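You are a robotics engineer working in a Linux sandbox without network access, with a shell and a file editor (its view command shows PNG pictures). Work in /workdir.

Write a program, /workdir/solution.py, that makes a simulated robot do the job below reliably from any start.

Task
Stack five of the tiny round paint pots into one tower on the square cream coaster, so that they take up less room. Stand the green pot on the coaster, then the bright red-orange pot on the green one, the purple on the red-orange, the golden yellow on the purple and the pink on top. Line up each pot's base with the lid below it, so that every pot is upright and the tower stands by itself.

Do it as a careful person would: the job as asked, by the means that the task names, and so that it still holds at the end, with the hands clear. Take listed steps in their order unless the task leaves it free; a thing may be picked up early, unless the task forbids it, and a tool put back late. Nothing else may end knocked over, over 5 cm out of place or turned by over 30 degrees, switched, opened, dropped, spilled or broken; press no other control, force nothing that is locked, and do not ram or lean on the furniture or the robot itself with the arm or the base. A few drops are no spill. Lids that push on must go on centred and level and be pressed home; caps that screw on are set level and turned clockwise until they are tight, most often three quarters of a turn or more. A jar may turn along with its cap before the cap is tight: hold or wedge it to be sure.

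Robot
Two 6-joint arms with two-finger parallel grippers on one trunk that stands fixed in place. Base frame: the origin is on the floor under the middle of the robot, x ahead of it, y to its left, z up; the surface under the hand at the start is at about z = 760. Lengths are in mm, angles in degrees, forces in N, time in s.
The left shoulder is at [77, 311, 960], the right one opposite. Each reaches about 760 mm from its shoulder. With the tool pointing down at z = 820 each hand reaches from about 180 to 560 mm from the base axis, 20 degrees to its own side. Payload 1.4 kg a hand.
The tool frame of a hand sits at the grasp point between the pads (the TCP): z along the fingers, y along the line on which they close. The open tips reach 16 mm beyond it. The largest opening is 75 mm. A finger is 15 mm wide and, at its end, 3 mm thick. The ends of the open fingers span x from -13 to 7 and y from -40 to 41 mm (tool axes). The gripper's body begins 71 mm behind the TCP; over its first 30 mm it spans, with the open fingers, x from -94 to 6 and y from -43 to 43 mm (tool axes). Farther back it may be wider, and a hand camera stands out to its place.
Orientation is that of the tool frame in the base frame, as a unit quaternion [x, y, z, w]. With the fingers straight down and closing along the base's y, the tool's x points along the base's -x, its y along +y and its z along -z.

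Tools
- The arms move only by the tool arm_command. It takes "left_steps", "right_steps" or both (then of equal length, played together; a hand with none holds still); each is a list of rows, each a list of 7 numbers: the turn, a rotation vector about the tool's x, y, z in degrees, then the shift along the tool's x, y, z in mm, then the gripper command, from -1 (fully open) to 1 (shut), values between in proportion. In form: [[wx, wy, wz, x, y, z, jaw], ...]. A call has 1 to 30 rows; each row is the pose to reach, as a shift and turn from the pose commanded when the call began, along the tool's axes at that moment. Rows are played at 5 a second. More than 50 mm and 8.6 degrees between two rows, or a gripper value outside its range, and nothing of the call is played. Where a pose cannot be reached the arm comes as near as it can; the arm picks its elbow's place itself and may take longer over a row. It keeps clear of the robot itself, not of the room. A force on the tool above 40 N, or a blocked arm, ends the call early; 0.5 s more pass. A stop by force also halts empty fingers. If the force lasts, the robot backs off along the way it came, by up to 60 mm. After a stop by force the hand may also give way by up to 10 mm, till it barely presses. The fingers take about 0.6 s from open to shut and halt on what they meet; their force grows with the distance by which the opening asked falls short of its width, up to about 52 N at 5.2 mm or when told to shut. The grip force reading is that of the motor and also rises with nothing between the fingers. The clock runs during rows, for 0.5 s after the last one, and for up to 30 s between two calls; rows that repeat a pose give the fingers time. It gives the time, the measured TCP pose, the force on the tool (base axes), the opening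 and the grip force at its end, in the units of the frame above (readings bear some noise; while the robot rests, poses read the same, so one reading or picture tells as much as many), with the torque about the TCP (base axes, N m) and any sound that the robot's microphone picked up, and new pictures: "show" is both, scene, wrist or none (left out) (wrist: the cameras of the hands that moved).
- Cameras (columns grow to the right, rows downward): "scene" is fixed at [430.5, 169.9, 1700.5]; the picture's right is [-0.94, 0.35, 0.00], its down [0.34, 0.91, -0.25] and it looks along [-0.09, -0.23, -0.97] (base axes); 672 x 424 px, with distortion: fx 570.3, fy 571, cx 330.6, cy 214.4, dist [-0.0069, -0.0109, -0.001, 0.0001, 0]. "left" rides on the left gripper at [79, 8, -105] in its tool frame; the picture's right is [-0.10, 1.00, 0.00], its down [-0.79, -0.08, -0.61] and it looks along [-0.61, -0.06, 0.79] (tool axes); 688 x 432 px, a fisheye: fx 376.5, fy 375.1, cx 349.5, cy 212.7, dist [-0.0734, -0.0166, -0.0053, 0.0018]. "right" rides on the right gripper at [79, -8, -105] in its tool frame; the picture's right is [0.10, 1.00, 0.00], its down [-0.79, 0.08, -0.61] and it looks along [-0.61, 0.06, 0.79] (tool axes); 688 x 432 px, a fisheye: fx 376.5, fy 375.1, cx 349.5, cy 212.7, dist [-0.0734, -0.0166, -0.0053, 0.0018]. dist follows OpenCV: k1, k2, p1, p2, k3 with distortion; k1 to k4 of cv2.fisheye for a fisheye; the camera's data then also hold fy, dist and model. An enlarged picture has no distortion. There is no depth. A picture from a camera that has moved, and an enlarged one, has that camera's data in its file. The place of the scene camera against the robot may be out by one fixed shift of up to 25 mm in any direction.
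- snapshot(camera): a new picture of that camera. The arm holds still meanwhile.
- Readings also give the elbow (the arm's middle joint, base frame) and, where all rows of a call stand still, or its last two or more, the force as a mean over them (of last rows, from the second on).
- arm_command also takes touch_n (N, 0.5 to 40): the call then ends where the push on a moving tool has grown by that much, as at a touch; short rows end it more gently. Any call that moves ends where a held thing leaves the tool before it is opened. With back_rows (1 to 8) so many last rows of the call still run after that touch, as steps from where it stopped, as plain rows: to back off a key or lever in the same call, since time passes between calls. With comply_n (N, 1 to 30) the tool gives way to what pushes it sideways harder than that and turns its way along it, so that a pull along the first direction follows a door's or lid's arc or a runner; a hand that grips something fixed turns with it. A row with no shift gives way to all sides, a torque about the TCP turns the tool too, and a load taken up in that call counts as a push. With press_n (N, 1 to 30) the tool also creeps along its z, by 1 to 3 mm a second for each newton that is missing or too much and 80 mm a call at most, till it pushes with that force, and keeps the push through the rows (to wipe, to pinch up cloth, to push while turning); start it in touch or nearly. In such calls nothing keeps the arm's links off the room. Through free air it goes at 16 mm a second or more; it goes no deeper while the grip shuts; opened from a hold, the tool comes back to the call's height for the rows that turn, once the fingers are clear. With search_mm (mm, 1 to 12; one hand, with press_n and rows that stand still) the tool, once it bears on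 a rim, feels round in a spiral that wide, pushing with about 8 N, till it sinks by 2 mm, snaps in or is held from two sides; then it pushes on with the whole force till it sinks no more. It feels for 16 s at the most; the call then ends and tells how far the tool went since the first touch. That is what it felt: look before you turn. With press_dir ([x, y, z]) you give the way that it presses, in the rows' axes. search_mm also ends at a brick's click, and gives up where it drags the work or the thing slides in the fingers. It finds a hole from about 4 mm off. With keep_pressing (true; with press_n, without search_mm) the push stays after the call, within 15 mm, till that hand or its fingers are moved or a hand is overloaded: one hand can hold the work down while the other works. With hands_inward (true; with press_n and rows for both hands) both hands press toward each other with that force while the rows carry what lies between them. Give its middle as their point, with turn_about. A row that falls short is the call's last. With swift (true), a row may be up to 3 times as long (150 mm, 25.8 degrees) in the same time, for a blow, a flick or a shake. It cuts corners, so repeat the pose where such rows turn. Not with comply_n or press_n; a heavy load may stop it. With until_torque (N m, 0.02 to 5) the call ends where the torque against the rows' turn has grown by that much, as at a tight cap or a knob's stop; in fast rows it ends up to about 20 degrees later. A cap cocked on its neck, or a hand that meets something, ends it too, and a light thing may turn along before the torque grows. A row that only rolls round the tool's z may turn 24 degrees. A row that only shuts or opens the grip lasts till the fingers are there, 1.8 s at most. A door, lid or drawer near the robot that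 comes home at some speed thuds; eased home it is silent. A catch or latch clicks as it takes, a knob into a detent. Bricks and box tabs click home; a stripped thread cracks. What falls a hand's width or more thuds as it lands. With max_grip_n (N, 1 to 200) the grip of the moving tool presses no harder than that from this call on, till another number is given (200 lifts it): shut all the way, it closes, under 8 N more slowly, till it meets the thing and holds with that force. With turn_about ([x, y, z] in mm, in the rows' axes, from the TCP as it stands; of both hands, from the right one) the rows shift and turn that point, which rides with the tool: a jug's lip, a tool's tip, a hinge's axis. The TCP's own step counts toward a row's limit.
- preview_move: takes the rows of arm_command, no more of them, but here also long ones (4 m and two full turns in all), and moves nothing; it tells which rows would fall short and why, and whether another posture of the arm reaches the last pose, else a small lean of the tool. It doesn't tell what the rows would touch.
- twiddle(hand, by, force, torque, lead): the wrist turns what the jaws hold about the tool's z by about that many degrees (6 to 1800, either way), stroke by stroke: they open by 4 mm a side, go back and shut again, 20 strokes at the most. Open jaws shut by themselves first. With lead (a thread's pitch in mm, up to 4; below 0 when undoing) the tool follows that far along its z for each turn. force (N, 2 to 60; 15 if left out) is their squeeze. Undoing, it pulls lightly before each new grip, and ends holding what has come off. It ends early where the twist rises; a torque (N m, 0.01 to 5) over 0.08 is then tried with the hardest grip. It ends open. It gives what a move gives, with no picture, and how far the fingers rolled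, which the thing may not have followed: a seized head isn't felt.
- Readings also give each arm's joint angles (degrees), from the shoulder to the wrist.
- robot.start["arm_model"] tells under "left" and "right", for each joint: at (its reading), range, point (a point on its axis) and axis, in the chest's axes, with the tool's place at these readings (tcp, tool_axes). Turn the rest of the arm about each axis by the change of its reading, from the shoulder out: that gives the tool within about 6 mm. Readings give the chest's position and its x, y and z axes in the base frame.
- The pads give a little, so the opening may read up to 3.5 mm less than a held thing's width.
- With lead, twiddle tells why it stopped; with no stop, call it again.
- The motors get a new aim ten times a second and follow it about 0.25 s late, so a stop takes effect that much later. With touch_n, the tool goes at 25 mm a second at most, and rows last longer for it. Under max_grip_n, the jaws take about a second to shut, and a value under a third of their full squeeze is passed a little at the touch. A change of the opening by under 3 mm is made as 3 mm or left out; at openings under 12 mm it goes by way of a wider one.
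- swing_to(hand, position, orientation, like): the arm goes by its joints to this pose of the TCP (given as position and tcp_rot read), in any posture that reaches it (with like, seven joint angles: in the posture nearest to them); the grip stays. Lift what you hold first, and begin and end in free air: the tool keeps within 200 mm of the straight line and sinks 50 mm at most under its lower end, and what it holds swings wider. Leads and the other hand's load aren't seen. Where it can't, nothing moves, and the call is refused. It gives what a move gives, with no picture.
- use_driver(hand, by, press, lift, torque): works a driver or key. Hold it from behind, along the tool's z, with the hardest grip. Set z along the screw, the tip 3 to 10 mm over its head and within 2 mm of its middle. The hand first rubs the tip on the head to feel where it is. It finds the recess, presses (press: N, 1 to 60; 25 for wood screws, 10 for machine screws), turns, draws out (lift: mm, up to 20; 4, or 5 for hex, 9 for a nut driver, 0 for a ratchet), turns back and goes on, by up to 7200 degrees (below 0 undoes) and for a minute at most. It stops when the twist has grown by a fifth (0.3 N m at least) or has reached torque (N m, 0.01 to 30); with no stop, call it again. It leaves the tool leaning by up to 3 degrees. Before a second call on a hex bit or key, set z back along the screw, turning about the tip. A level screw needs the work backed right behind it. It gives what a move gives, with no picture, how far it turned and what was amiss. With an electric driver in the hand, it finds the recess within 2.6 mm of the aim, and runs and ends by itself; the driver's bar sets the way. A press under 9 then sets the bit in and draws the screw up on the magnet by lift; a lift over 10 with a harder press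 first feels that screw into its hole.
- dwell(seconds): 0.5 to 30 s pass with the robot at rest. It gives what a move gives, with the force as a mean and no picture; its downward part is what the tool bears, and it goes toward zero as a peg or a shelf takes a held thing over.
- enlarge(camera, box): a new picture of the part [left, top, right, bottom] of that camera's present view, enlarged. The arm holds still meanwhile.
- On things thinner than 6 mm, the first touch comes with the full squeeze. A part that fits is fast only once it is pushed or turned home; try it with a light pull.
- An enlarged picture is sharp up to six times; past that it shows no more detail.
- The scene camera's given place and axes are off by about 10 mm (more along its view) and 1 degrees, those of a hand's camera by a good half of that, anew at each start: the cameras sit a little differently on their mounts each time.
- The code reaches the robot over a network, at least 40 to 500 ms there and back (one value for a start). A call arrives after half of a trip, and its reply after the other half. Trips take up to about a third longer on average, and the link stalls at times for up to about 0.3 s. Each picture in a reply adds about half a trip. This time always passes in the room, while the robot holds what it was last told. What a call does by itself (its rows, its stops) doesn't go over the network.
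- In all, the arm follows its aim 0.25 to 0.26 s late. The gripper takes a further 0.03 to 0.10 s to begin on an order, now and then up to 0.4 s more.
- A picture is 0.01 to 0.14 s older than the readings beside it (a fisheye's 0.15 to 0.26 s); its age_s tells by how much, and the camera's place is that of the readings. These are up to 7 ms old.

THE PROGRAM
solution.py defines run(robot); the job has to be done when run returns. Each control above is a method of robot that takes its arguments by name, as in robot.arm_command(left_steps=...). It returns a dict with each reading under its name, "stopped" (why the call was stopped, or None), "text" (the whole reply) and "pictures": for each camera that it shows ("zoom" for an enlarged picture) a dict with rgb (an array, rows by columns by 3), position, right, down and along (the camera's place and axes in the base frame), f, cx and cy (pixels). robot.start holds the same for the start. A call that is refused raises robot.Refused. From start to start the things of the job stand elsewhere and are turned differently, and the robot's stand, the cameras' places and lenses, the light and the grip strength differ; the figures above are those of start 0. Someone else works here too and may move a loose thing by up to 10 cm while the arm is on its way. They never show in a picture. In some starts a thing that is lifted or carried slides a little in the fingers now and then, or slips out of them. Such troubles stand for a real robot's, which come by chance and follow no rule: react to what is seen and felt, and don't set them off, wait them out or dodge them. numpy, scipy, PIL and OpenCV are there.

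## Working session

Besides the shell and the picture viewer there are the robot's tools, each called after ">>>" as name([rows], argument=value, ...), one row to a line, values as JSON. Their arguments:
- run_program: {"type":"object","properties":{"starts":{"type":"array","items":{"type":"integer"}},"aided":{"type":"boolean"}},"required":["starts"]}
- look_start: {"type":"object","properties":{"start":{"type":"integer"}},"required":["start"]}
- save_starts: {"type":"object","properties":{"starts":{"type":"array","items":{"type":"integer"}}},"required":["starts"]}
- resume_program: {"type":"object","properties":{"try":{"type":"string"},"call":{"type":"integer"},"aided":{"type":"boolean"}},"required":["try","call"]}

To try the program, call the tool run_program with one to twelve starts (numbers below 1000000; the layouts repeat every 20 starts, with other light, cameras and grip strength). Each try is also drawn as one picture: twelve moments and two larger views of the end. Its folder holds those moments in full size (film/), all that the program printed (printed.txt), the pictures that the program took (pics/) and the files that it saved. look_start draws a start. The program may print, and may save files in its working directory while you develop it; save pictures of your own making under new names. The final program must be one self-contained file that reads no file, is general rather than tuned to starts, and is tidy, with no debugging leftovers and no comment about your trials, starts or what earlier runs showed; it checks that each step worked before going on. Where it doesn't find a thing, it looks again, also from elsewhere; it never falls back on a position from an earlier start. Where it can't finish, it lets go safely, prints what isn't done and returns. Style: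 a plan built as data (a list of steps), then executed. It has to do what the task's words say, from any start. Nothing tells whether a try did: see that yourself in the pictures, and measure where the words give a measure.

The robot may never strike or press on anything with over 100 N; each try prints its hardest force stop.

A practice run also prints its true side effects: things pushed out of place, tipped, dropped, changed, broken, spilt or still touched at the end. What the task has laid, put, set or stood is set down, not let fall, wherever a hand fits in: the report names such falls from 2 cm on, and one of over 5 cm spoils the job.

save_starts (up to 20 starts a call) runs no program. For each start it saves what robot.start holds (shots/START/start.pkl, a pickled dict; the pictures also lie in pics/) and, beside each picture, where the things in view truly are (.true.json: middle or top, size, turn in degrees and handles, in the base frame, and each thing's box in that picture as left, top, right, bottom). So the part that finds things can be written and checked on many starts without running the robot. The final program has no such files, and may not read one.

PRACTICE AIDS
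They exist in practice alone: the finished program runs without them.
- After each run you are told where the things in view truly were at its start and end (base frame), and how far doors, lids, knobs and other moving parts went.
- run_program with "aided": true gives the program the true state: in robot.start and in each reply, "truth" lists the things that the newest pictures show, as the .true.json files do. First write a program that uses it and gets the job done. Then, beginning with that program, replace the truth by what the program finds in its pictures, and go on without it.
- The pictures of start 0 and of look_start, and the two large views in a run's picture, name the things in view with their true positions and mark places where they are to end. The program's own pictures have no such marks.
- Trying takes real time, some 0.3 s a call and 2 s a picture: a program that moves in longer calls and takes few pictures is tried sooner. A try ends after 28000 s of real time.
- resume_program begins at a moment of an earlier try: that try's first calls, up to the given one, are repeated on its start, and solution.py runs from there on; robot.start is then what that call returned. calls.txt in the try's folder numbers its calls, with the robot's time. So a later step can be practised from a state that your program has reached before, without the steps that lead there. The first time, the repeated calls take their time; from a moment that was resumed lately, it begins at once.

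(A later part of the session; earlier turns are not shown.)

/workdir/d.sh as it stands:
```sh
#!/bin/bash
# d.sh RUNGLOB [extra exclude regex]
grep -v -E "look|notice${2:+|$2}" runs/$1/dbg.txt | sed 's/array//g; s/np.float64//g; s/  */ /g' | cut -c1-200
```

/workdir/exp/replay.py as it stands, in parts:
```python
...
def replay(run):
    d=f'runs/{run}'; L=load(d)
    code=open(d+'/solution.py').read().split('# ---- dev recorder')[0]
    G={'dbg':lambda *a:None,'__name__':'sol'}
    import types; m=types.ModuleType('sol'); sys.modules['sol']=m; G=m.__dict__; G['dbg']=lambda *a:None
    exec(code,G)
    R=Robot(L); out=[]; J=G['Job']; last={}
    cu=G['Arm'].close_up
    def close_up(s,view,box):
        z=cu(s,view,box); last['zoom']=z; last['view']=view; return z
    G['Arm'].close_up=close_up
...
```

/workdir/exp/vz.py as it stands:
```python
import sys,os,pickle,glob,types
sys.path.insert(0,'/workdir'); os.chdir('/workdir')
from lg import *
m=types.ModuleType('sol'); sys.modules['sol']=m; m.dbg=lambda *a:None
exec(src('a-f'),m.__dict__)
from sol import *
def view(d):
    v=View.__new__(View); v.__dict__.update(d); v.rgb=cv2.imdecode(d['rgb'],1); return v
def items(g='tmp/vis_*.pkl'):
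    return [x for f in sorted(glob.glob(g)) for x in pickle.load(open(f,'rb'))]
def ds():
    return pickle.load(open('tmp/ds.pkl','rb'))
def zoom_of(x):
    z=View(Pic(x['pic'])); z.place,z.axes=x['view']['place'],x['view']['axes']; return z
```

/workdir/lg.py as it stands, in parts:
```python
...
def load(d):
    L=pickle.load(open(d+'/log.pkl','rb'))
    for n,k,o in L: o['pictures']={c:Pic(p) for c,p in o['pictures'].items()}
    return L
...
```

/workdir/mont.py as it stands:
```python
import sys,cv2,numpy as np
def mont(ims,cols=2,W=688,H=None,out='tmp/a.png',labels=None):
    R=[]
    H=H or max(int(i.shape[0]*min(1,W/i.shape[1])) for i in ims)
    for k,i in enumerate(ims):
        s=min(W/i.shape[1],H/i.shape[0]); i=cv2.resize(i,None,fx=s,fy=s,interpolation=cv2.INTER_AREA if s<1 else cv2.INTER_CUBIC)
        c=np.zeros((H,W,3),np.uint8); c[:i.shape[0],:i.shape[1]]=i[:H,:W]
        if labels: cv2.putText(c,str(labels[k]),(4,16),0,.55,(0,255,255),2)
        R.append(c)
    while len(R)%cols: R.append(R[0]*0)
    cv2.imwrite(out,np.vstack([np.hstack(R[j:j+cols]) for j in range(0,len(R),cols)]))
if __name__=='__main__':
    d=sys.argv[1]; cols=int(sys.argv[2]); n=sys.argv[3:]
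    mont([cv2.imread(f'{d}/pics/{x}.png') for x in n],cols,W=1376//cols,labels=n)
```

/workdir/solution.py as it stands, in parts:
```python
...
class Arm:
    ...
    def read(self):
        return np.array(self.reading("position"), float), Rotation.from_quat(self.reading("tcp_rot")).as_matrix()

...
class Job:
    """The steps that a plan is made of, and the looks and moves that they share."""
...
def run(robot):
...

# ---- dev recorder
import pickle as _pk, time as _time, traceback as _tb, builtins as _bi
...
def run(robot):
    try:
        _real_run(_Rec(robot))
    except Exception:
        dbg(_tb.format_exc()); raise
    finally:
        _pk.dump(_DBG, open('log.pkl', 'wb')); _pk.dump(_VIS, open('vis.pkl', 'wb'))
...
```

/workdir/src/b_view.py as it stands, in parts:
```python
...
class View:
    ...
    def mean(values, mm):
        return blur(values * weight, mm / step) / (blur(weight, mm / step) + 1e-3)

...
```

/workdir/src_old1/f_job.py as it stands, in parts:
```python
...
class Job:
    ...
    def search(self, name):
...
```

>>> run_program(starts=[103,104,106,107,108,111,116,123,124,131])

```text
start 103: the program ran to its end; ended at 494 s after 325 calls; force stops 0; side effects: none; picture: runs/024_start103/film.png
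truly, at the start (base frame, mm): green paint pot middle [431.0, 134.0, 769.0], turned 135.0 degrees; square clay coaster middle [537.0, 35.0, 764.0], turned -108.0 degrees; orange paint pot middle [622.0, -28.0, 769.0], turned 135.0 degrees; purple paint pot middle [516.0, 120.0, 769.0], turned 135.0 degrees; yellow paint pot middle [403.0, 49.0, 769.0], turned 135.0 degrees; pink paint pot middle [566.0, -85.0, 769.0], turned 135.0 degrees; yellow paint pot lid middle [403.0, 49.0, 779.0], turned to -0.0 degrees (shut 0.0, open 150.0); tea light carton lid middle [418.0, -293.0, 829.0], turned to -0.0 degrees (shut 0.0, open 170.0); tea light carton middle [417.0, -292.0, 794.0], turned 125.0 degrees; green paint pot lid middle [432.0, 134.0, 779.0], turned to -0.0 degrees (shut 0.0, open 150.0); lid middle [477.0, -325.0, 868.0], turned 135.0 degrees; pink paint pot lid middle [566.0, -85.0, 779.0], turned to -0.0 degrees (shut 0.0, open 150.0); oil bottle middle [477.0, -325.0, 816.0], turned 135.0 degrees; purple paint pot lid middle [517.0, 120.0, 779.0], turned to -0.0 degrees (shut 0.0, open 150.0); toffee bag middle [560.0, -285.0, 785.0], turned 120.0 degrees; orange paint pot lid middle [623.0, -29.0, 779.0], turned to -0.0 degrees (shut 0.0, open 150.0)
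truly, at the end (base frame, mm): green paint pot middle [537.0, 35.0, 777.0], turned 135.0 degrees; square clay coaster middle [537.0, 35.0, 764.0], turned -108.0 degrees; orange paint pot middle [538.0, 35.0, 797.0], turned 136.0 degrees; purple paint pot middle [538.0, 35.0, 817.0], turned 135.0 degrees; yellow paint pot middle [538.0, 35.0, 837.0], turned 135.0 degrees; pink paint pot middle [538.0, 35.0, 857.0], turned 135.0 degrees; damp clay cup middle [276.0, -565.0, 789.0], turned 135.0 degrees; ware board middle [262.0, -573.0, 764.0], turned 135.0 degrees; damp clay bowl middle [309.0, -639.0, 785.0], turned 135.0 degrees; wire loop tool middle [198.0, -662.0, 765.0], turned 139.0 degrees; wooden potter's rib middle [105.0, -572.0, 762.0], turned 155.0 degrees; rubber stamp middle [120.0, -679.0, 799.0], turned 149.0 degrees; dial middle [28.0, -636.0, 808.0], turned to 0.0 degrees (shut 0.0, open 355.0); kitchen timer middle [28.0, -636.0, 777.0], turned -165.0 degrees; ware card middle [194.0, -767.0, 760.0], turned 126.0 degrees; round clay coaster middle [339.0, -750.0, 764.0], turned 135.0 degrees
truly, parts that move: yellow paint pot lid turns from 0 (shut) to 150 (open) degrees: -0 at the start, -0 to -0 on the way, -0 at the end; tea light carton lid turns from 0 (shut) to 170 (open) degrees: -0 at the start, -0 to -0 on the way, -0 at the end; green paint pot lid turns from 0 (shut) to 150 (open) degrees: -0 at the start, -0 to -0 on the way, -0 at the end; pink paint pot lid turns from 0 (shut) to 150 (open) degrees: -0 at the start, -0 to -0 on the way, -0 at the end; purple paint pot lid turns from 0 (shut) to 150 (open) degrees: -0 at the start, -0 to -0 on the way, -0 at the end; orange paint pot lid turns from 0 (shut) to 150 (open) degrees: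 -0 at the start, -0 to -0 on the way, -0 at the end; dial turns from 0 (shut) to 355 (open) degrees: 0 at the start, 0 to 0 on the way, 0 at the end; brown paint pot lid turns from 0 (shut) to 150 (open) degrees: -0 at the start, -0 to -0 on the way, -0 at the end
Setback at 'approach': the purple pot is not where it was.
Setback at 'find': the purple pot is not to be seen.
The five pots stand in one tower.

start 104: the program ran to its end; ended at 397 s after 273 calls; force stops 0; side effects: none; picture: runs/024_start104/film.png
truly, at the start (base frame, mm): green paint pot middle [431.0, 134.0, 769.0], turned 135.0 degrees; square clay coaster middle [479.0, 4.0, 764.0], turned -106.0 degrees; orange paint pot middle [622.0, -28.0, 769.0], turned 135.0 degrees; purple paint pot middle [516.0, 120.0, 769.0], turned 135.0 degrees; yellow paint pot middle [403.0, 49.0, 769.0], turned 135.0 degrees; pink paint pot middle [566.0, -85.0, 769.0], turned 135.0 degrees; green paint pot lid middle [432.0, 134.0, 779.0], turned to -0.0 degrees (shut 0.0, open 150.0); tea light carton lid middle [418.0, -293.0, 829.0], turned to -0.0 degrees (shut 0.0, open 170.0); tea light carton middle [417.0, -292.0, 794.0], turned 125.0 degrees; yellow paint pot lid middle [403.0, 49.0, 779.0], turned to -0.0 degrees (shut 0.0, open 150.0); lid middle [477.0, -325.0, 868.0], turned 135.0 degrees; purple paint pot lid middle [517.0, 120.0, 779.0], turned to -0.0 degrees (shut 0.0, open 150.0); oil bottle middle [477.0, -325.0, 816.0], turned 135.0 degrees; pink paint pot lid middle [566.0, -85.0, 779.0], turned to -0.0 degrees (shut 0.0, open 150.0); toffee bag middle [560.0, -285.0, 785.0], turned 120.0 degrees; sticky note pad middle [643.0, -220.0, 784.0], turned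 130.0 degrees
truly, at the end (base frame, mm): green paint pot middle [478.0, 6.0, 777.0], turned 136.0 degrees; square clay coaster middle [479.0, 4.0, 764.0], turned -106.0 degrees; orange paint pot middle [476.0, 6.0, 797.0], turned 137.0 degrees; purple paint pot middle [476.0, 6.0, 817.0], turned 136.0 degrees; yellow paint pot middle [476.0, 7.0, 837.0], turned 135.0 degrees; pink paint pot middle [475.0, 6.0, 857.0], turned 135.0 degrees; damp clay cup middle [276.0, -565.0, 789.0], turned 135.0 degrees; ware board middle [262.0, -573.0, 764.0], turned 135.0 degrees; damp clay bowl middle [309.0, -639.0, 785.0], turned 135.0 degrees; wooden potter's rib middle [105.0, -572.0, 762.0], turned 155.0 degrees; wire loop tool middle [198.0, -662.0, 765.0], turned 139.0 degrees; rubber stamp middle [120.0, -679.0, 799.0], turned 149.0 degrees; dial middle [28.0, -636.0, 808.0], turned to 0.0 degrees (shut 0.0, open 355.0); kitchen timer middle [28.0, -636.0, 777.0], turned -165.0 degrees; ware card middle [194.0, -767.0, 760.0], turned 126.0 degrees; blue ink pad middle [72.0, -731.0, 767.0], turned 133.0 degrees
truly, parts that move: green paint pot lid turns from 0 (shut) to 150 (open) degrees: -0 at the start, -0 to -0 on the way, -0 at the end; tea light carton lid turns from 0 (shut) to 170 (open) degrees: -0 at the start, -0 to -0 on the way, -0 at the end; yellow paint pot lid turns from 0 (shut) to 150 (open) degrees: -0 at the start, -0 to -0 on the way, -0 at the end; purple paint pot lid turns from 0 (shut) to 150 (open) degrees: -0 at the start, -0 to -0 on the way, -0 at the end; pink paint pot lid turns from 0 (shut) to 150 (open) degrees: -0 at the start, -0 to -0 on the way, -0 at the end; orange paint pot lid turns from 0 (shut) to 150 (open) degrees: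 -0 at the start, -0 to -0 on the way, -0 at the end; brown paint pot lid turns from 0 (shut) to 150 (open) degrees: -0 at the start, -0 to -0 on the way, -0 at the end; dial turns from 0 (shut) to 355 (open) degrees: 0 at the start, 0 to 0 on the way, 0 at the end
The five pots stand in one tower.

start 106: the program ran to its end; ended at 446 s after 277 calls; force stops 0; side effects: none; picture: runs/024_start106/film.png
truly, at the start (base frame, mm): green paint pot middle [431.0, 64.0, 769.0], turned 135.0 degrees; square clay coaster middle [583.0, -24.0, 764.0], turned 21.0 degrees; orange paint pot middle [622.0, -99.0, 769.0], turned 135.0 degrees; purple paint pot middle [516.0, 49.0, 769.0], turned 135.0 degrees; yellow paint pot middle [403.0, -21.0, 769.0], turned 135.0 degrees; pink paint pot middle [566.0, -156.0, 769.0], turned 135.0 degrees; green paint pot lid middle [432.0, 63.0, 779.0], turned to -0.0 degrees (shut 0.0, open 150.0); yellow paint pot lid middle [403.0, -22.0, 779.0], turned to -0.0 degrees (shut 0.0, open 150.0); tea light carton lid middle [418.0, -364.0, 829.0], turned to -0.0 degrees (shut 0.0, open 170.0); purple paint pot lid middle [517.0, 49.0, 779.0], turned to -0.0 degrees (shut 0.0, open 150.0); tea light carton middle [417.0, -362.0, 794.0], turned 125.0 degrees; lid middle [477.0, -395.0, 868.0], turned 135.0 degrees; pink paint pot lid middle [566.0, -156.0, 779.0], turned to -0.0 degrees (shut 0.0, open 150.0); oil bottle middle [477.0, -395.0, 816.0], turned 135.0 degrees; toffee bag middle [560.0, -355.0, 785.0], turned 120.0 degrees; orange paint pot lid middle [623.0, -99.0, 779.0], turned to -0.0 degrees (shut 0.0, open 150.0)
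truly, at the end (base frame, mm): green paint pot middle [584.0, -24.0, 777.0], turned 65.0 degrees; square clay coaster middle [583.0, -24.0, 764.0], turned 21.0 degrees; orange paint pot middle [585.0, -24.0, 797.0], turned 145.0 degrees; purple paint pot middle [585.0, -26.0, 817.0], turned 145.0 degrees; yellow paint pot middle [585.0, -27.0, 837.0], turned -165.0 degrees; pink paint pot middle [586.0, -27.0, 857.0], turned -148.0 degrees; damp clay cup middle [276.0, -636.0, 789.0], turned 135.0 degrees; ware board middle [262.0, -643.0, 764.0], turned 135.0 degrees; tea light carton lid middle [418.0, -364.0, 829.0], turned to -0.0 degrees (shut 0.0, open 170.0); lid middle [477.0, -395.0, 868.0], turned 135.0 degrees; damp clay bowl middle [309.0, -709.0, 785.0], turned 135.0 degrees; wooden potter's rib middle [105.0, -643.0, 762.0], turned 155.0 degrees; tea light carton middle [417.0, -362.0, 794.0], turned 125.0 degrees; wire loop tool middle [198.0, -733.0, 765.0], turned 139.0 degrees; oil bottle middle [477.0, -395.0, 816.0], turned 135.0 degrees; rubber stamp middle [120.0, -750.0, 799.0], turned 149.0 degrees
truly, parts that move: green paint pot lid turns from 0 (shut) to 150 (open) degrees: -0 at the start, -0 to -0 on the way, -0 at the end; yellow paint pot lid turns from 0 (shut) to 150 (open) degrees: -0 at the start, -0 to -0 on the way, -0 at the end; tea light carton lid turns from 0 (shut) to 170 (open) degrees: -0 at the start, -0 to -0 on the way, -0 at the end; purple paint pot lid turns from 0 (shut) to 150 (open) degrees: -0 at the start, -0 to -0 on the way, -0 at the end; pink paint pot lid turns from 0 (shut) to 150 (open) degrees: -0 at the start, -0 to -0 on the way, -0 at the end; orange paint pot lid turns from 0 (shut) to 150 (open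) degrees: -0 at the start, -0 to -0 on the way, -0 at the end; brown paint pot lid turns from 0 (shut) to 150 (open) degrees: -0 at the start, -0 to -0 on the way, -0 at the end
The five pots stand in one tower.

start 107: the program ran to its end; ended at 403 s after 278 calls; force stops 0; side effects: none; picture: runs/024_start107/film.png
truly, at the start (base frame, mm): green paint pot middle [396.0, 99.0, 769.0], turned 135.0 degrees; square clay coaster middle [491.0, -36.0, 764.0], turned 70.0 degrees; orange paint pot middle [587.0, -64.0, 769.0], turned 135.0 degrees; purple paint pot middle [481.0, 85.0, 769.0], turned 135.0 degrees; yellow paint pot middle [368.0, 14.0, 769.0], turned 135.0 degrees; pink paint pot middle [530.0, -120.0, 769.0], turned 135.0 degrees; tea light carton lid middle [382.0, -329.0, 829.0], turned to -0.0 degrees (shut 0.0, open 170.0); tea light carton middle [381.0, -327.0, 794.0], turned 125.0 degrees; lid middle [442.0, -360.0, 868.0], turned 135.0 degrees; oil bottle middle [442.0, -360.0, 816.0], turned 135.0 degrees; pink paint pot lid middle [531.0, -121.0, 779.0], turned to -0.0 degrees (shut 0.0, open 150.0); yellow paint pot lid middle [368.0, 14.0, 779.0], turned to -0.0 degrees (shut 0.0, open 150.0); toffee bag middle [525.0, -320.0, 785.0], turned 120.0 degrees; sticky note pad middle [607.0, -255.0, 784.0], turned 130.0 degrees; orange paint pot lid middle [587.0, -64.0, 779.0], turned to -0.0 degrees (shut 0.0, open 150.0); lid middle [663.0, -199.0, 880.0], turned 129.0 degrees
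truly, at the end (base frame, mm): green paint pot middle [493.0, -34.0, 777.0], turned 135.0 degrees; square clay coaster middle [491.0, -36.0, 764.0], turned 70.0 degrees; orange paint pot middle [494.0, -34.0, 797.0], turned 143.0 degrees; purple paint pot middle [496.0, -35.0, 817.0], turned 135.0 degrees; yellow paint pot middle [496.0, -34.0, 837.0], turned 173.0 degrees; pink paint pot middle [497.0, -34.0, 857.0], turned 145.0 degrees; damp clay cup middle [241.0, -600.0, 789.0], turned 135.0 degrees; ware board middle [226.0, -608.0, 764.0], turned 135.0 degrees; damp clay bowl middle [274.0, -674.0, 785.0], turned 135.0 degrees; lid middle [442.0, -360.0, 868.0], turned 135.0 degrees; tea light carton lid middle [382.0, -329.0, 829.0], turned to -0.0 degrees (shut 0.0, open 170.0); wooden potter's rib middle [70.0, -608.0, 762.0], turned 155.0 degrees; wire loop tool middle [163.0, -697.0, 765.0], turned 139.0 degrees; rubber stamp middle [85.0, -714.0, 799.0], turned 149.0 degrees; brown paint pot lid middle [435.0, -647.0, 779.0], turned to -0.0 degrees (shut 0.0, open 150.0); tea light carton middle [381.0, -327.0, 794.0], turned 125.0 degrees
truly, parts that move: tea light carton lid turns from 0 (shut) to 170 (open) degrees: -0 at the start, -0 to -0 on the way, -0 at the end; pink paint pot lid turns from 0 (shut) to 150 (open) degrees: -0 at the start, -0 to -0 on the way, -0 at the end; yellow paint pot lid turns from 0 (shut) to 150 (open) degrees: -0 at the start, -0 to -0 on the way, -0 at the end; orange paint pot lid turns from 0 (shut) to 150 (open) degrees: -0 at the start, -0 to -0 on the way, -0 at the end; brown paint pot lid turns from 0 (shut) to 150 (open) degrees: -0 at the start, -0 to -0 on the way, -0 at the end; green paint pot lid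 turns from 0 (shut) to 150 (open) degrees: -0 at the start, -0 to -0 on the way, -0 at the end; purple paint pot lid turns from 0 (shut) to 150 (open) degrees: -0 at the start, -0 to -0 on the way, -0 at the end
Setback at 'approach': the red-orange pot is not where it was.
The five pots stand in one tower.

start 108: the program ran to its end; ended at 495 s after 313 calls; force stops 0; side effects: none; picture: runs/024_start108/film.png
truly, at the start (base frame, mm): green paint pot middle [431.0, 134.0, 769.0], turned 135.0 degrees; square clay coaster middle [430.0, -42.0, 764.0], turned 15.0 degrees; orange paint pot middle [622.0, -28.0, 769.0], turned 135.0 degrees; purple paint pot middle [516.0, 120.0, 769.0], turned 135.0 degrees; yellow paint pot middle [403.0, 49.0, 769.0], turned 135.0 degrees; pink paint pot middle [566.0, -85.0, 769.0], turned 135.0 degrees; tea light carton lid middle [418.0, -293.0, 829.0], turned to -0.0 degrees (shut 0.0, open 170.0); green paint pot lid middle [432.0, 134.0, 779.0], turned to -0.0 degrees (shut 0.0, open 150.0); tea light carton middle [417.0, -292.0, 794.0], turned 125.0 degrees; lid middle [477.0, -325.0, 868.0], turned 135.0 degrees; yellow paint pot lid middle [403.0, 49.0, 779.0], turned to -0.0 degrees (shut 0.0, open 150.0); oil bottle middle [477.0, -325.0, 816.0], turned 135.0 degrees; purple paint pot lid middle [517.0, 120.0, 779.0], turned to -0.0 degrees (shut 0.0, open 150.0); pink paint pot lid middle [566.0, -85.0, 779.0], turned to -0.0 degrees (shut 0.0, open 150.0); toffee bag middle [560.0, -285.0, 785.0], turned 120.0 degrees; sticky note pad middle [643.0, -220.0, 784.0], turned 130.0 degrees
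truly, at the end (base frame, mm): green paint pot middle [429.0, -43.0, 777.0], turned 45.0 degrees; square clay coaster middle [430.0, -42.0, 764.0], turned 15.0 degrees; orange paint pot middle [430.0, -42.0, 797.0], turned 140.0 degrees; purple paint pot middle [430.0, -42.0, 817.0], turned 135.0 degrees; yellow paint pot middle [431.0, -42.0, 837.0], turned 135.0 degrees; pink paint pot middle [430.0, -43.0, 857.0], turned 145.0 degrees; damp clay cup middle [276.0, -565.0, 789.0], turned 135.0 degrees; ware board middle [262.0, -573.0, 764.0], turned 135.0 degrees; damp clay bowl middle [309.0, -639.0, 785.0], turned 135.0 degrees; wooden potter's rib middle [105.0, -572.0, 762.0], turned 155.0 degrees; wire loop tool middle [198.0, -662.0, 765.0], turned 139.0 degrees; rubber stamp middle [120.0, -679.0, 799.0], turned 149.0 degrees; dial middle [28.0, -636.0, 808.0], turned to 0.0 degrees (shut 0.0, open 355.0); kitchen timer middle [28.0, -636.0, 777.0], turned -165.0 degrees; lid middle [477.0, -325.0, 868.0], turned 135.0 degrees; tea light carton lid middle [418.0, -293.0, 829.0], turned to -0.0 degrees (shut 0.0, open 170.0)
truly, parts that move: tea light carton lid turns from 0 (shut) to 170 (open) degrees: -0 at the start, -0 to -0 on the way, -0 at the end; green paint pot lid turns from 0 (shut) to 150 (open) degrees: -0 at the start, -0 to -0 on the way, -0 at the end; yellow paint pot lid turns from 0 (shut) to 150 (open) degrees: -0 at the start, -0 to -0 on the way, -0 at the end; purple paint pot lid turns from 0 (shut) to 150 (open) degrees: -0 at the start, -0 to -0 on the way, -0 at the end; pink paint pot lid turns from 0 (shut) to 150 (open) degrees: -0 at the start, -0 to -0 on the way, -0 at the end; orange paint pot lid turns from 0 (shut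) to 150 (open) degrees: -0 at the start, -0 to -0 on the way, -0 at the end; brown paint pot lid turns from 0 (shut) to 150 (open) degrees: -0 at the start, -0 to -0 on the way, -0 at the end; dial turns from 0 (shut) to 355 (open) degrees: 0 at the start, 0 to 0 on the way, 0 at the end
The five pots stand in one tower.

start 111: the program ran to its end; ended at 412 s after 296 calls; force stops 0; side effects: none; picture: runs/024_start111/film.png
truly, at the start (base frame, mm): green paint pot middle [431.0, 134.0, 769.0], turned 135.0 degrees; square clay coaster middle [467.0, -40.0, 764.0], turned 93.0 degrees; orange paint pot middle [622.0, -28.0, 769.0], turned 135.0 degrees; purple paint pot middle [516.0, 120.0, 769.0], turned 135.0 degrees; yellow paint pot middle [403.0, 49.0, 769.0], turned 135.0 degrees; pink paint pot middle [566.0, -85.0, 769.0], turned 135.0 degrees; green paint pot lid middle [432.0, 134.0, 779.0], turned to -0.0 degrees (shut 0.0, open 150.0); yellow paint pot lid middle [403.0, 49.0, 779.0], turned to -0.0 degrees (shut 0.0, open 150.0); purple paint pot lid middle [517.0, 120.0, 779.0], turned to -0.0 degrees (shut 0.0, open 150.0); tea light carton lid middle [418.0, -293.0, 829.0], turned to -0.0 degrees (shut 0.0, open 170.0); tea light carton middle [417.0, -292.0, 794.0], turned 125.0 degrees; lid middle [477.0, -325.0, 868.0], turned 135.0 degrees; pink paint pot lid middle [566.0, -85.0, 779.0], turned to -0.0 degrees (shut 0.0, open 150.0); orange paint pot lid middle [623.0, -29.0, 779.0], turned to -0.0 degrees (shut 0.0, open 150.0); oil bottle middle [477.0, -325.0, 816.0], turned 135.0 degrees; toffee bag middle [560.0, -285.0, 785.0], turned 120.0 degrees
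truly, at the end (base frame, mm): green paint pot middle [467.0, -40.0, 777.0], turned 135.0 degrees; square clay coaster middle [467.0, -40.0, 764.0], turned 93.0 degrees; orange paint pot middle [466.0, -39.0, 797.0], turned 135.0 degrees; purple paint pot middle [467.0, -40.0, 817.0], turned 131.0 degrees; yellow paint pot middle [469.0, -40.0, 837.0], turned 85.0 degrees; pink paint pot middle [469.0, -40.0, 857.0], turned 137.0 degrees; damp clay cup middle [276.0, -565.0, 789.0], turned 135.0 degrees; ware board middle [262.0, -573.0, 764.0], turned 135.0 degrees; damp clay bowl middle [309.0, -639.0, 785.0], turned 135.0 degrees; wire loop tool middle [198.0, -662.0, 765.0], turned 139.0 degrees; wooden potter's rib middle [105.0, -572.0, 762.0], turned 155.0 degrees; rubber stamp middle [120.0, -679.0, 799.0], turned 149.0 degrees; dial middle [28.0, -636.0, 808.0], turned to 0.0 degrees (shut 0.0, open 355.0); kitchen timer middle [28.0, -636.0, 777.0], turned -165.0 degrees; ware card middle [194.0, -767.0, 760.0], turned 126.0 degrees; round clay coaster middle [339.0, -750.0, 764.0], turned 135.0 degrees
truly, parts that move: green paint pot lid turns from 0 (shut) to 150 (open) degrees: -0 at the start, -0 to -0 on the way, -0 at the end; yellow paint pot lid turns from 0 (shut) to 150 (open) degrees: -0 at the start, -0 to -0 on the way, -0 at the end; purple paint pot lid turns from 0 (shut) to 150 (open) degrees: -0 at the start, -0 to -0 on the way, -0 at the end; tea light carton lid turns from 0 (shut) to 170 (open) degrees: -0 at the start, -0 to -0 on the way, -0 at the end; pink paint pot lid turns from 0 (shut) to 150 (open) degrees: -0 at the start, -0 to -0 on the way, -0 at the end; orange paint pot lid turns from 0 (shut) to 150 (open) degrees: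 -0 at the start, -0 to -0 on the way, -0 at the end; brown paint pot lid turns from 0 (shut) to 150 (open) degrees: -0 at the start, -0 to -0 on the way, -0 at the end; dial turns from 0 (shut) to 355 (open) degrees: 0 at the start, 0 to 0 on the way, 0 at the end
The five pots stand in one tower.

start 116: the program ran to its end; ended at 478 s after 335 calls; force stops 0; side effects: none; picture: runs/024_start116/film.png
truly, at the start (base frame, mm): green paint pot middle [431.0, 64.0, 769.0], turned 135.0 degrees; square clay coaster middle [506.0, -47.0, 764.0], turned -98.0 degrees; orange paint pot middle [622.0, -99.0, 769.0], turned 135.0 degrees; purple paint pot middle [516.0, 49.0, 769.0], turned 135.0 degrees; yellow paint pot middle [403.0, -21.0, 769.0], turned 135.0 degrees; pink paint pot middle [566.0, -156.0, 769.0], turned 135.0 degrees; green paint pot lid middle [432.0, 63.0, 779.0], turned to -0.0 degrees (shut 0.0, open 150.0); yellow paint pot lid middle [403.0, -22.0, 779.0], turned to -0.0 degrees (shut 0.0, open 150.0); purple paint pot lid middle [517.0, 49.0, 779.0], turned to -0.0 degrees (shut 0.0, open 150.0); tea light carton lid middle [418.0, -364.0, 829.0], turned to -0.0 degrees (shut 0.0, open 170.0); tea light carton middle [417.0, -362.0, 794.0], turned 125.0 degrees; lid middle [477.0, -395.0, 868.0], turned 135.0 degrees; pink paint pot lid middle [566.0, -156.0, 779.0], turned to -0.0 degrees (shut 0.0, open 150.0); oil bottle middle [477.0, -395.0, 816.0], turned 135.0 degrees; toffee bag middle [560.0, -355.0, 785.0], turned 120.0 degrees; orange paint pot lid middle [623.0, -99.0, 779.0], turned to -0.0 degrees (shut 0.0, open 150.0)
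truly, at the end (base frame, mm): green paint pot middle [505.0, -48.0, 777.0], turned 135.0 degrees; square clay coaster middle [506.0, -47.0, 764.0], turned -97.0 degrees; orange paint pot middle [506.0, -48.0, 797.0], turned 135.0 degrees; purple paint pot middle [506.0, -47.0, 817.0], turned 135.0 degrees; yellow paint pot middle [507.0, -47.0, 837.0], turned 155.0 degrees; pink paint pot middle [506.0, -47.0, 857.0], turned 134.0 degrees; damp clay cup middle [276.0, -636.0, 789.0], turned 135.0 degrees; ware board middle [262.0, -643.0, 764.0], turned 135.0 degrees; wooden potter's rib middle [105.0, -643.0, 762.0], turned 155.0 degrees; damp clay bowl middle [309.0, -709.0, 785.0], turned 135.0 degrees; tea light carton lid middle [418.0, -364.0, 829.0], turned to -0.0 degrees (shut 0.0, open 170.0); lid middle [477.0, -395.0, 868.0], turned 135.0 degrees; wire loop tool middle [198.0, -733.0, 765.0], turned 139.0 degrees; dial middle [28.0, -707.0, 808.0], turned to 0.0 degrees (shut 0.0, open 355.0); rubber stamp middle [120.0, -750.0, 799.0], turned 149.0 degrees; tea light carton middle [417.0, -362.0, 794.0], turned 125.0 degrees
truly, parts that move: green paint pot lid turns from 0 (shut) to 150 (open) degrees: -0 at the start, -0 to -0 on the way, -0 at the end; yellow paint pot lid turns from 0 (shut) to 150 (open) degrees: -0 at the start, -0 to -0 on the way, -0 at the end; purple paint pot lid turns from 0 (shut) to 150 (open) degrees: -0 at the start, -0 to -0 on the way, -0 at the end; tea light carton lid turns from 0 (shut) to 170 (open) degrees: -0 at the start, -0 to -0 on the way, -0 at the end; pink paint pot lid turns from 0 (shut) to 150 (open) degrees: -0 at the start, -0 to -0 on the way, 0 at the end; orange paint pot lid turns from 0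 (shut) to 150 (open) degrees: -0 at the start, -0 to -0 on the way, -0 at the end; brown paint pot lid turns from 0 (shut) to 150 (open) degrees: -0 at the start, -0 to -0 on the way, -0 at the end; dial turns from 0 (shut) to 355 (open) degrees: 0 at the start, 0 to 0 on the way, 0 at the end
Setback at 'approach': the green pot is not where it was.
The five pots stand in one tower.

start 123: the program ran to its end; ended at 388 s after 284 calls; force stops 0; side effects: none; picture: runs/024_start123/film.png
truly, at the start (base frame, mm): green paint pot middle [431.0, 134.0, 769.0], turned 135.0 degrees; square clay coaster middle [537.0, 35.0, 764.0], turned -108.0 degrees; orange paint pot middle [622.0, -28.0, 769.0], turned 135.0 degrees; purple paint pot middle [516.0, 120.0, 769.0], turned 135.0 degrees; yellow paint pot middle [403.0, 49.0, 769.0], turned 135.0 degrees; pink paint pot middle [566.0, -85.0, 769.0], turned 135.0 degrees; green paint pot lid middle [432.0, 134.0, 779.0], turned to -0.0 degrees (shut 0.0, open 150.0); yellow paint pot lid middle [403.0, 49.0, 779.0], turned to -0.0 degrees (shut 0.0, open 150.0); purple paint pot lid middle [517.0, 120.0, 779.0], turned to -0.0 degrees (shut 0.0, open 150.0); tea light carton lid middle [418.0, -293.0, 829.0], turned to -0.0 degrees (shut 0.0, open 170.0); tea light carton middle [417.0, -292.0, 794.0], turned 125.0 degrees; lid middle [477.0, -325.0, 868.0], turned 135.0 degrees; pink paint pot lid middle [566.0, -85.0, 779.0], turned to -0.0 degrees (shut 0.0, open 150.0); oil bottle middle [477.0, -325.0, 816.0], turned 135.0 degrees; toffee bag middle [560.0, -285.0, 785.0], turned 120.0 degrees; orange paint pot lid middle [623.0, -29.0, 779.0], turned to -0.0 degrees (shut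 0.0, open 150.0)
truly, at the end (base frame, mm): green paint pot middle [537.0, 34.0, 777.0], turned 135.0 degrees; square clay coaster middle [537.0, 35.0, 764.0], turned -108.0 degrees; orange paint pot middle [537.0, 34.0, 797.0], turned 135.0 degrees; purple paint pot middle [538.0, 34.0, 817.0], turned 134.0 degrees; yellow paint pot middle [539.0, 33.0, 837.0], turned 135.0 degrees; pink paint pot middle [539.0, 32.0, 857.0], turned 135.0 degrees; damp clay cup middle [276.0, -565.0, 789.0], turned 135.0 degrees; ware board middle [262.0, -573.0, 764.0], turned 135.0 degrees; damp clay bowl middle [309.0, -639.0, 785.0], turned 135.0 degrees; wooden potter's rib middle [105.0, -572.0, 762.0], turned 155.0 degrees; wire loop tool middle [198.0, -662.0, 765.0], turned 139.0 degrees; rubber stamp middle [120.0, -679.0, 799.0], turned 149.0 degrees; dial middle [28.0, -636.0, 808.0], turned to 0.0 degrees (shut 0.0, open 355.0); kitchen timer middle [28.0, -636.0, 777.0], turned -165.0 degrees; ware card middle [194.0, -767.0, 760.0], turned 126.0 degrees; blue ink pad middle [72.0, -731.0, 767.0], turned 133.0 degrees
truly, parts that move: green paint pot lid turns from 0 (shut) to 150 (open) degrees: -0 at the start, -0 to -0 on the way, -0 at the end; yellow paint pot lid turns from 0 (shut) to 150 (open) degrees: -0 at the start, -0 to -0 on the way, -0 at the end; purple paint pot lid turns from 0 (shut) to 150 (open) degrees: -0 at the start, -0 to -0 on the way, -0 at the end; tea light carton lid turns from 0 (shut) to 170 (open) degrees: -0 at the start, -0 to -0 on the way, -0 at the end; pink paint pot lid turns from 0 (shut) to 150 (open) degrees: -0 at the start, -0 to -0 on the way, -0 at the end; orange paint pot lid turns from 0 (shut) to 150 (open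) degrees: -0 at the start, -0 to -0 on the way, -0 at the end; brown paint pot lid turns from 0 (shut) to 150 (open) degrees: -0 at the start, -0 to -0 on the way, -0 at the end; dial turns from 0 (shut) to 355 (open) degrees: 0 at the start, 0 to 0 on the way, 0 at the end
The five pots stand in one tower.

start 124: the program ran to its end; ended at 476 s after 283 calls; force stops 0; side effects: none; picture: runs/024_start124/film.png
truly, at the start (base frame, mm): green paint pot middle [431.0, 134.0, 769.0], turned 135.0 degrees; square clay coaster middle [479.0, 4.0, 764.0], turned -106.0 degrees; orange paint pot middle [622.0, -28.0, 769.0], turned 135.0 degrees; purple paint pot middle [516.0, 120.0, 769.0], turned 135.0 degrees; yellow paint pot middle [403.0, 49.0, 769.0], turned 135.0 degrees; pink paint pot middle [566.0, -85.0, 769.0], turned 135.0 degrees; green paint pot lid middle [432.0, 134.0, 779.0], turned to -0.0 degrees (shut 0.0, open 150.0); yellow paint pot lid middle [403.0, 49.0, 779.0], turned to -0.0 degrees (shut 0.0, open 150.0); tea light carton lid middle [418.0, -293.0, 829.0], turned to -0.0 degrees (shut 0.0, open 170.0); purple paint pot lid middle [517.0, 120.0, 779.0], turned to -0.0 degrees (shut 0.0, open 150.0); tea light carton middle [417.0, -292.0, 794.0], turned 125.0 degrees; lid middle [477.0, -325.0, 868.0], turned 135.0 degrees; oil bottle middle [477.0, -325.0, 816.0], turned 135.0 degrees; pink paint pot lid middle [566.0, -85.0, 779.0], turned to -0.0 degrees (shut 0.0, open 150.0); toffee bag middle [560.0, -285.0, 785.0], turned 120.0 degrees; orange paint pot lid middle [623.0, -29.0, 779.0], turned to -0.0 degrees (shut 0.0, open 150.0)
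truly, at the end (base frame, mm): green paint pot middle [479.0, 6.0, 777.0], turned 135.0 degrees; square clay coaster middle [479.0, 4.0, 764.0], turned -106.0 degrees; orange paint pot middle [479.0, 6.0, 797.0], turned 144.0 degrees; purple paint pot middle [478.0, 6.0, 817.0], turned 135.0 degrees; yellow paint pot middle [478.0, 6.0, 837.0], turned 135.0 degrees; pink paint pot middle [479.0, 7.0, 857.0], turned 135.0 degrees; damp clay cup middle [276.0, -565.0, 789.0], turned 135.0 degrees; ware board middle [262.0, -573.0, 764.0], turned 135.0 degrees; damp clay bowl middle [309.0, -639.0, 785.0], turned 135.0 degrees; wooden potter's rib middle [105.0, -572.0, 762.0], turned 155.0 degrees; wire loop tool middle [198.0, -662.0, 765.0], turned 139.0 degrees; rubber stamp middle [120.0, -679.0, 799.0], turned 149.0 degrees; dial middle [28.0, -636.0, 808.0], turned to 0.0 degrees (shut 0.0, open 355.0); lid middle [477.0, -325.0, 868.0], turned 135.0 degrees; tea light carton lid middle [418.0, -293.0, 829.0], turned to -0.0 degrees (shut 0.0, open 170.0); kitchen timer middle [28.0, -636.0, 777.0], turned -165.0 degrees
truly, parts that move: green paint pot lid turns from 0 (shut) to 150 (open) degrees: -0 at the start, -0 to -0 on the way, -0 at the end; yellow paint pot lid turns from 0 (shut) to 150 (open) degrees: -0 at the start, -0 to -0 on the way, -0 at the end; tea light carton lid turns from 0 (shut) to 170 (open) degrees: -0 at the start, -0 to -0 on the way, -0 at the end; purple paint pot lid turns from 0 (shut) to 150 (open) degrees: -0 at the start, -0 to -0 on the way, -0 at the end; pink paint pot lid turns from 0 (shut) to 150 (open) degrees: -0 at the start, -0 to -0 on the way, -0 at the end; orange paint pot lid turns from 0 (shut) to 150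 (open) degrees: -0 at the start, -0 to -0 on the way, -0 at the end; brown paint pot lid turns from 0 (shut) to 150 (open) degrees: -0 at the start, -0 to -0 on the way, -0 at the end; dial turns from 0 (shut) to 355 (open) degrees: 0 at the start, 0 to 0 on the way, 0 at the end
The five pots stand in one tower.

start 131: the program ran to its end; ended at 464 s after 320 calls; force stops 0; side effects: none; picture: runs/024_start131/film.png
truly, at the start (base frame, mm): green paint pot middle [431.0, 134.0, 769.0], turned 135.0 degrees; square clay coaster middle [467.0, -40.0, 764.0], turned 93.0 degrees; orange paint pot middle [622.0, -28.0, 769.0], turned 135.0 degrees; purple paint pot middle [516.0, 120.0, 769.0], turned 135.0 degrees; yellow paint pot middle [403.0, 49.0, 769.0], turned 135.0 degrees; pink paint pot middle [566.0, -85.0, 769.0], turned 135.0 degrees; green paint pot lid middle [432.0, 134.0, 779.0], turned to -0.0 degrees (shut 0.0, open 150.0); yellow paint pot lid middle [403.0, 49.0, 779.0], turned to -0.0 degrees (shut 0.0, open 150.0); purple paint pot lid middle [517.0, 120.0, 779.0], turned to -0.0 degrees (shut 0.0, open 150.0); tea light carton lid middle [418.0, -293.0, 829.0], turned to -0.0 degrees (shut 0.0, open 170.0); tea light carton middle [417.0, -292.0, 794.0], turned 125.0 degrees; pink paint pot lid middle [566.0, -85.0, 779.0], turned to -0.0 degrees (shut 0.0, open 150.0); lid middle [477.0, -325.0, 868.0], turned 135.0 degrees; oil bottle middle [477.0, -325.0, 816.0], turned 135.0 degrees; toffee bag middle [560.0, -285.0, 785.0], turned 120.0 degrees; orange paint pot lid middle [623.0, -29.0, 779.0], turned to -0.0 degrees (shut 0.0, open 150.0)
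truly, at the end (base frame, mm): green paint pot middle [466.0, -40.0, 777.0], turned 135.0 degrees; square clay coaster middle [467.0, -40.0, 764.0], turned 93.0 degrees; orange paint pot middle [466.0, -41.0, 797.0], turned 135.0 degrees; purple paint pot middle [467.0, -42.0, 817.0], turned 133.0 degrees; yellow paint pot middle [468.0, -42.0, 837.0], turned 85.0 degrees; pink paint pot middle [468.0, -41.0, 857.0], turned 137.0 degrees; damp clay cup middle [276.0, -565.0, 789.0], turned 135.0 degrees; ware board middle [262.0, -573.0, 764.0], turned 135.0 degrees; damp clay bowl middle [309.0, -639.0, 785.0], turned 135.0 degrees; wire loop tool middle [198.0, -662.0, 765.0], turned 139.0 degrees; wooden potter's rib middle [105.0, -572.0, 762.0], turned 155.0 degrees; rubber stamp middle [120.0, -679.0, 799.0], turned 149.0 degrees; dial middle [28.0, -636.0, 808.0], turned to 0.0 degrees (shut 0.0, open 355.0); kitchen timer middle [28.0, -636.0, 777.0], turned -165.0 degrees; brown paint pot lid middle [471.0, -612.0, 779.0], turned to -0.0 degrees (shut 0.0, open 150.0); ware card middle [194.0, -767.0, 760.0], turned 126.0 degrees
truly, parts that move: green paint pot lid turns from 0 (shut) to 150 (open) degrees: -0 at the start, -0 to -0 on the way, -0 at the end; yellow paint pot lid turns from 0 (shut) to 150 (open) degrees: -0 at the start, -0 to -0 on the way, -0 at the end; purple paint pot lid turns from 0 (shut) to 150 (open) degrees: -0 at the start, -0 to -0 on the way, -0 at the end; tea light carton lid turns from 0 (shut) to 170 (open) degrees: -0 at the start, -0 to -0 on the way, -0 at the end; pink paint pot lid turns from 0 (shut) to 150 (open) degrees: -0 at the start, -0 to -0 on the way, -0 at the end; orange paint pot lid turns from 0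 (shut) to 150 (open) degrees: -0 at the start, -0 to -0 on the way, -0 at the end; dial turns from 0 (shut) to 355 (open) degrees: 0 at the start, 0 to 0 on the way, 0 at the end; brown paint pot lid turns from 0 (shut) to 150 (open) degrees: -0 at the start, -0 to -0 on the way, -0 at the end
Setback at 'approach': the purple pot is not where it was.
The five pots stand in one tower.
```

```bash
cd /workdir; ./d.sh 024_start103 "setting" | sed -n "/STEP find \['purple/,/STEP carry \['purple/p" | head -50; grep -E "pots" runs/024_start103/dbg.txt | cut -c1-300; cd exp; python3 a1.py '024_*' > ../tmp/a24.txt; python3 - <<'E'
import re,numpy as np
R=[]
for l in open('/workdir/tmp/a24.txt'):
    m=re.search(r'(\w[\w-]+) +([lr]) tilt +(\d+).*last \[(.*?)\] q ([\d.]+).*miss \[(.*?)\] chk \[(.*?)\]',l)
    if m: R.append([m[1]=='green',m[2]=='l',float(m[3]),*map(float,m[6].split()),*map(float,m[7].split())])
R=np.array(R,float)
np.set_printoptions(precision=2,suppress=True,linewidth=200)
for nm,s in (('all',R[:,2]>=0),('tilt<10',R[:,2]<10),('10-25',(R[:,2]>=10)&(R[:,2]<25)),('>25',R[:,2]>=25)):
    r=R[s]; print(nm,len(r),'miss',r[:,3:6].mean(0),r[:,3:6].std(0),'chk',r[:,6:9].mean(0),r[:,6:9].std(0),'diff',(r[:,6:8]-r[:,3:5]).mean(0))
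print(np.sort(np.hypot(R[R[:,0]==0,6],R[R[:,0]==0,7])))
E
```

```text
[132] STEP find ['purple']
[132] STEP fetch ['purple']
[132] grip purple False [((22.1), 'left', (36.0), (-40.0), 89), ((23.1), 'right', (36.0), (-40.0), 89)]
[132] STEP approach ['purple']
[132] grip purple False [((22.1), 'left', (36.0), (-40.0), 89), ((23.1), 'right', (36.0), (-40.0), 89)]
[137] measure purple None
[137] TROUBLE the purple pot is not where it was 
[137] STEP find ['purple']
[177] TROUBLE the purple pot is not to be seen 
[177] STEP inspect []
[180] coaster (0.3121643120608435, ([532.84, 52.35, 768. ])) [532.84 53.35 768. ]
[181] measure pink None
[182] measure yellow None
[183] measure purple None
[184] measure red-orange (([533.71, 53.37, 807.6 ]), ([ 0.87, 1.02, -0.1 ]), 0.76, 'red-orange')
[184] tower ['green', 'red-orange']
[184] STEP find ['purple']
[191] measure purple (([511.23, 137.6 , 779.91]), ([0.15, 0.57, 0.21]), 0.68, 'purple')
[191] STEP fetch ['purple']
[191] grip purple False [((2.6), 'left', (20.0), (-40.0), 89), ((25.7), 'right', (40.0), (10.0), 41)]
[191] STEP approach ['purple']
[191] grip purple False [((2.6), 'left', (20.0), (-40.0), 89), ((25.7), 'right', (40.0), (10.0), 41)]
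[197] measure purple (([511.48, 137.95, 779.82]), ([ 0.25, 0.35, -0.09]), 0.87, 'purple')
[197] STEP grip ['purple']
[202] measure None (([511.38, 137.94, 779.71]), ([-0.1 , -0.01, -0.11]), 0.82, 'purple')
[206] measure None (([511.26, 137.91, 779.56]), ([-0.12, -0.03, -0.15]), 0.82, 'purple')
[206] descend [1.41 0.16 1.68]
[210] held (([ 0.56, -0.22, 7.21]), ([-0.35, 0. , -0.94]), 0.1, 0.83) 24.4
[210] STEP carry ['purple']
[41] pots {'red-orange': (array([617.42,  -8.66]), 0.88), 'yellow': (array([398.96,  66.4 ]), 0.86), 'pink': (array([561.92, -65.66]), 0.78), 'green': (array([425.96, 150.9 ]), 0.71), 'purple': (array([561.57, -64.93]), 0.63)} [532.  54. 768.]
all 50 miss [ 0.55 -0.06  1.08] [0.64 0.59 0.92] chk [ 0.27 -0.01 -0.13] [0.79 0.72 0.24] diff [-0.28  0.05]
tilt<10 2 miss [ 0.25 -0.1   0.65] [0.55 0.   0.65] chk [ 0.3  -0.15  0.  ] [0.7  0.05 0.3 ] diff [ 0.05 -0.05]
10-25 26 miss [ 0.37 -0.07  0.96] [0.72 0.56 0.92] chk [ 0.37  0.02 -0.17] [0.75 0.7  0.26] diff [0.   0.08]
>25 22 miss [ 0.79 -0.06  1.25] [0.43 0.65 0.9 ] chk [ 0.14 -0.03 -0.1 ] [0.81 0.78 0.19] diff [-0.65  0.03]
[0.22 0.3  0.32 0.4  0.4  0.41 0.45 0.45 0.5  0.5  0.54 0.6  0.61 0.61 0.61 0.61 0.71 0.71 0.78 0.86 0.89 0.95 0.95 1.08 1.12 1.14 1.2  1.22 1.22 1.24 1.25 1.3  1.3  1.39 1.5  1.58 1.75 1.82 1.9
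 2.15]
```

```bash
cd /workdir && cat lg.py; cat > exp/rp.py <<'E'
# replay a logged run with its own solution.py; collect every view with the lid candidates
import sys,os,pickle,types,glob,numpy as np,cv2
os.chdir('/workdir')
def replay(d,hook):
    s=open(d+'/solution.py').read(); s=s[:s.index('# ---- dev recorder')]
    m=types.ModuleType('sol'); sys.modules['sol']=m; m.dbg=lambda *a:None; m.print=lambda *a:None
    exec(s,m.__dict__)
    L=pickle.load(open(d+'/log.pkl','rb'))
    class Done(BaseException): pass
    class R:
        class Refused(Exception): pass
        i=0
        def get(s,i):
            o=dict(L[i][2]); o['pictures']={c:{**p,'rgb':cv2.imdecode(p['rgb'],1)} for c,p in o['pictures'].items()}; return o
        def __getattr__(s,n):
            def g(**k):
                s.i+=1
                if s.i>=len(L) or L[s.i][0]!=n: print('diverged',d,s.i); raise Done
                return s.get(s.i)
            return g
    r=R(); r.start=r.get(0); m.Done=Done; hook(m,r)
    try: m.run(r)
    except Done: pass
E
cat > exp/c1.py <<'E'
from rp import *
for d in sorted(glob.glob('runs/'+sys.argv[1])):
    out=[]
    def hook(m,r):
        ll=m.likely_lids
        def likely(views,least):
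            res=ll(views,least)
            for v in views:
                out.append(dict(i=r.i,view={**v.__dict__,'rgb':cv2.imencode('.png',v.rgb)[1]},least=least,pots={n:l.centre.copy() for n,l in job[0].table.pots.items()}))
            if len(sys.argv)>2: raise m.Done
            return res
        m.likely_lids=likely
        job=[]; init=m.Job.__init__
        def i2(s,robot): init(s,robot); job.append(s)
        m.Job.__init__=i2
    replay(d,hook)
    pickle.dump(out,open('tmp/ll_'+os.path.basename(d)+'.pkl','wb')); print(d,len(out),flush=True)
E
cd exp && time python3 c1.py 024_start103
```

```text
import pickle,glob,cv2,numpy as np,time
from mont import mont
np.set_printoptions(precision=2,suppress=True,linewidth=200)
def src(parts='a-z'):
    return ''.join(open(f).read() for f in sorted(glob.glob(f'src/[{parts}]_*.py')))
class Pic(dict):
    def __getitem__(s,k):
        v=dict.__getitem__(s,k)
        return cv2.imdecode(v,1) if k=='rgb' else v
def load(d):
    L=pickle.load(open(d+'/log.pkl','rb'))
    for n,k,o in L: o['pictures']={c:Pic(p) for c,p in o['pictures'].items()}
    return L
def bgr(L,i):
    return list(L[i][2]['pictures'].values())[-1]['rgb'][...,::-1].copy()
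runs/024_start103 36
real	1m19.862s
user	1m20.003s
sys	0m2.800s
```

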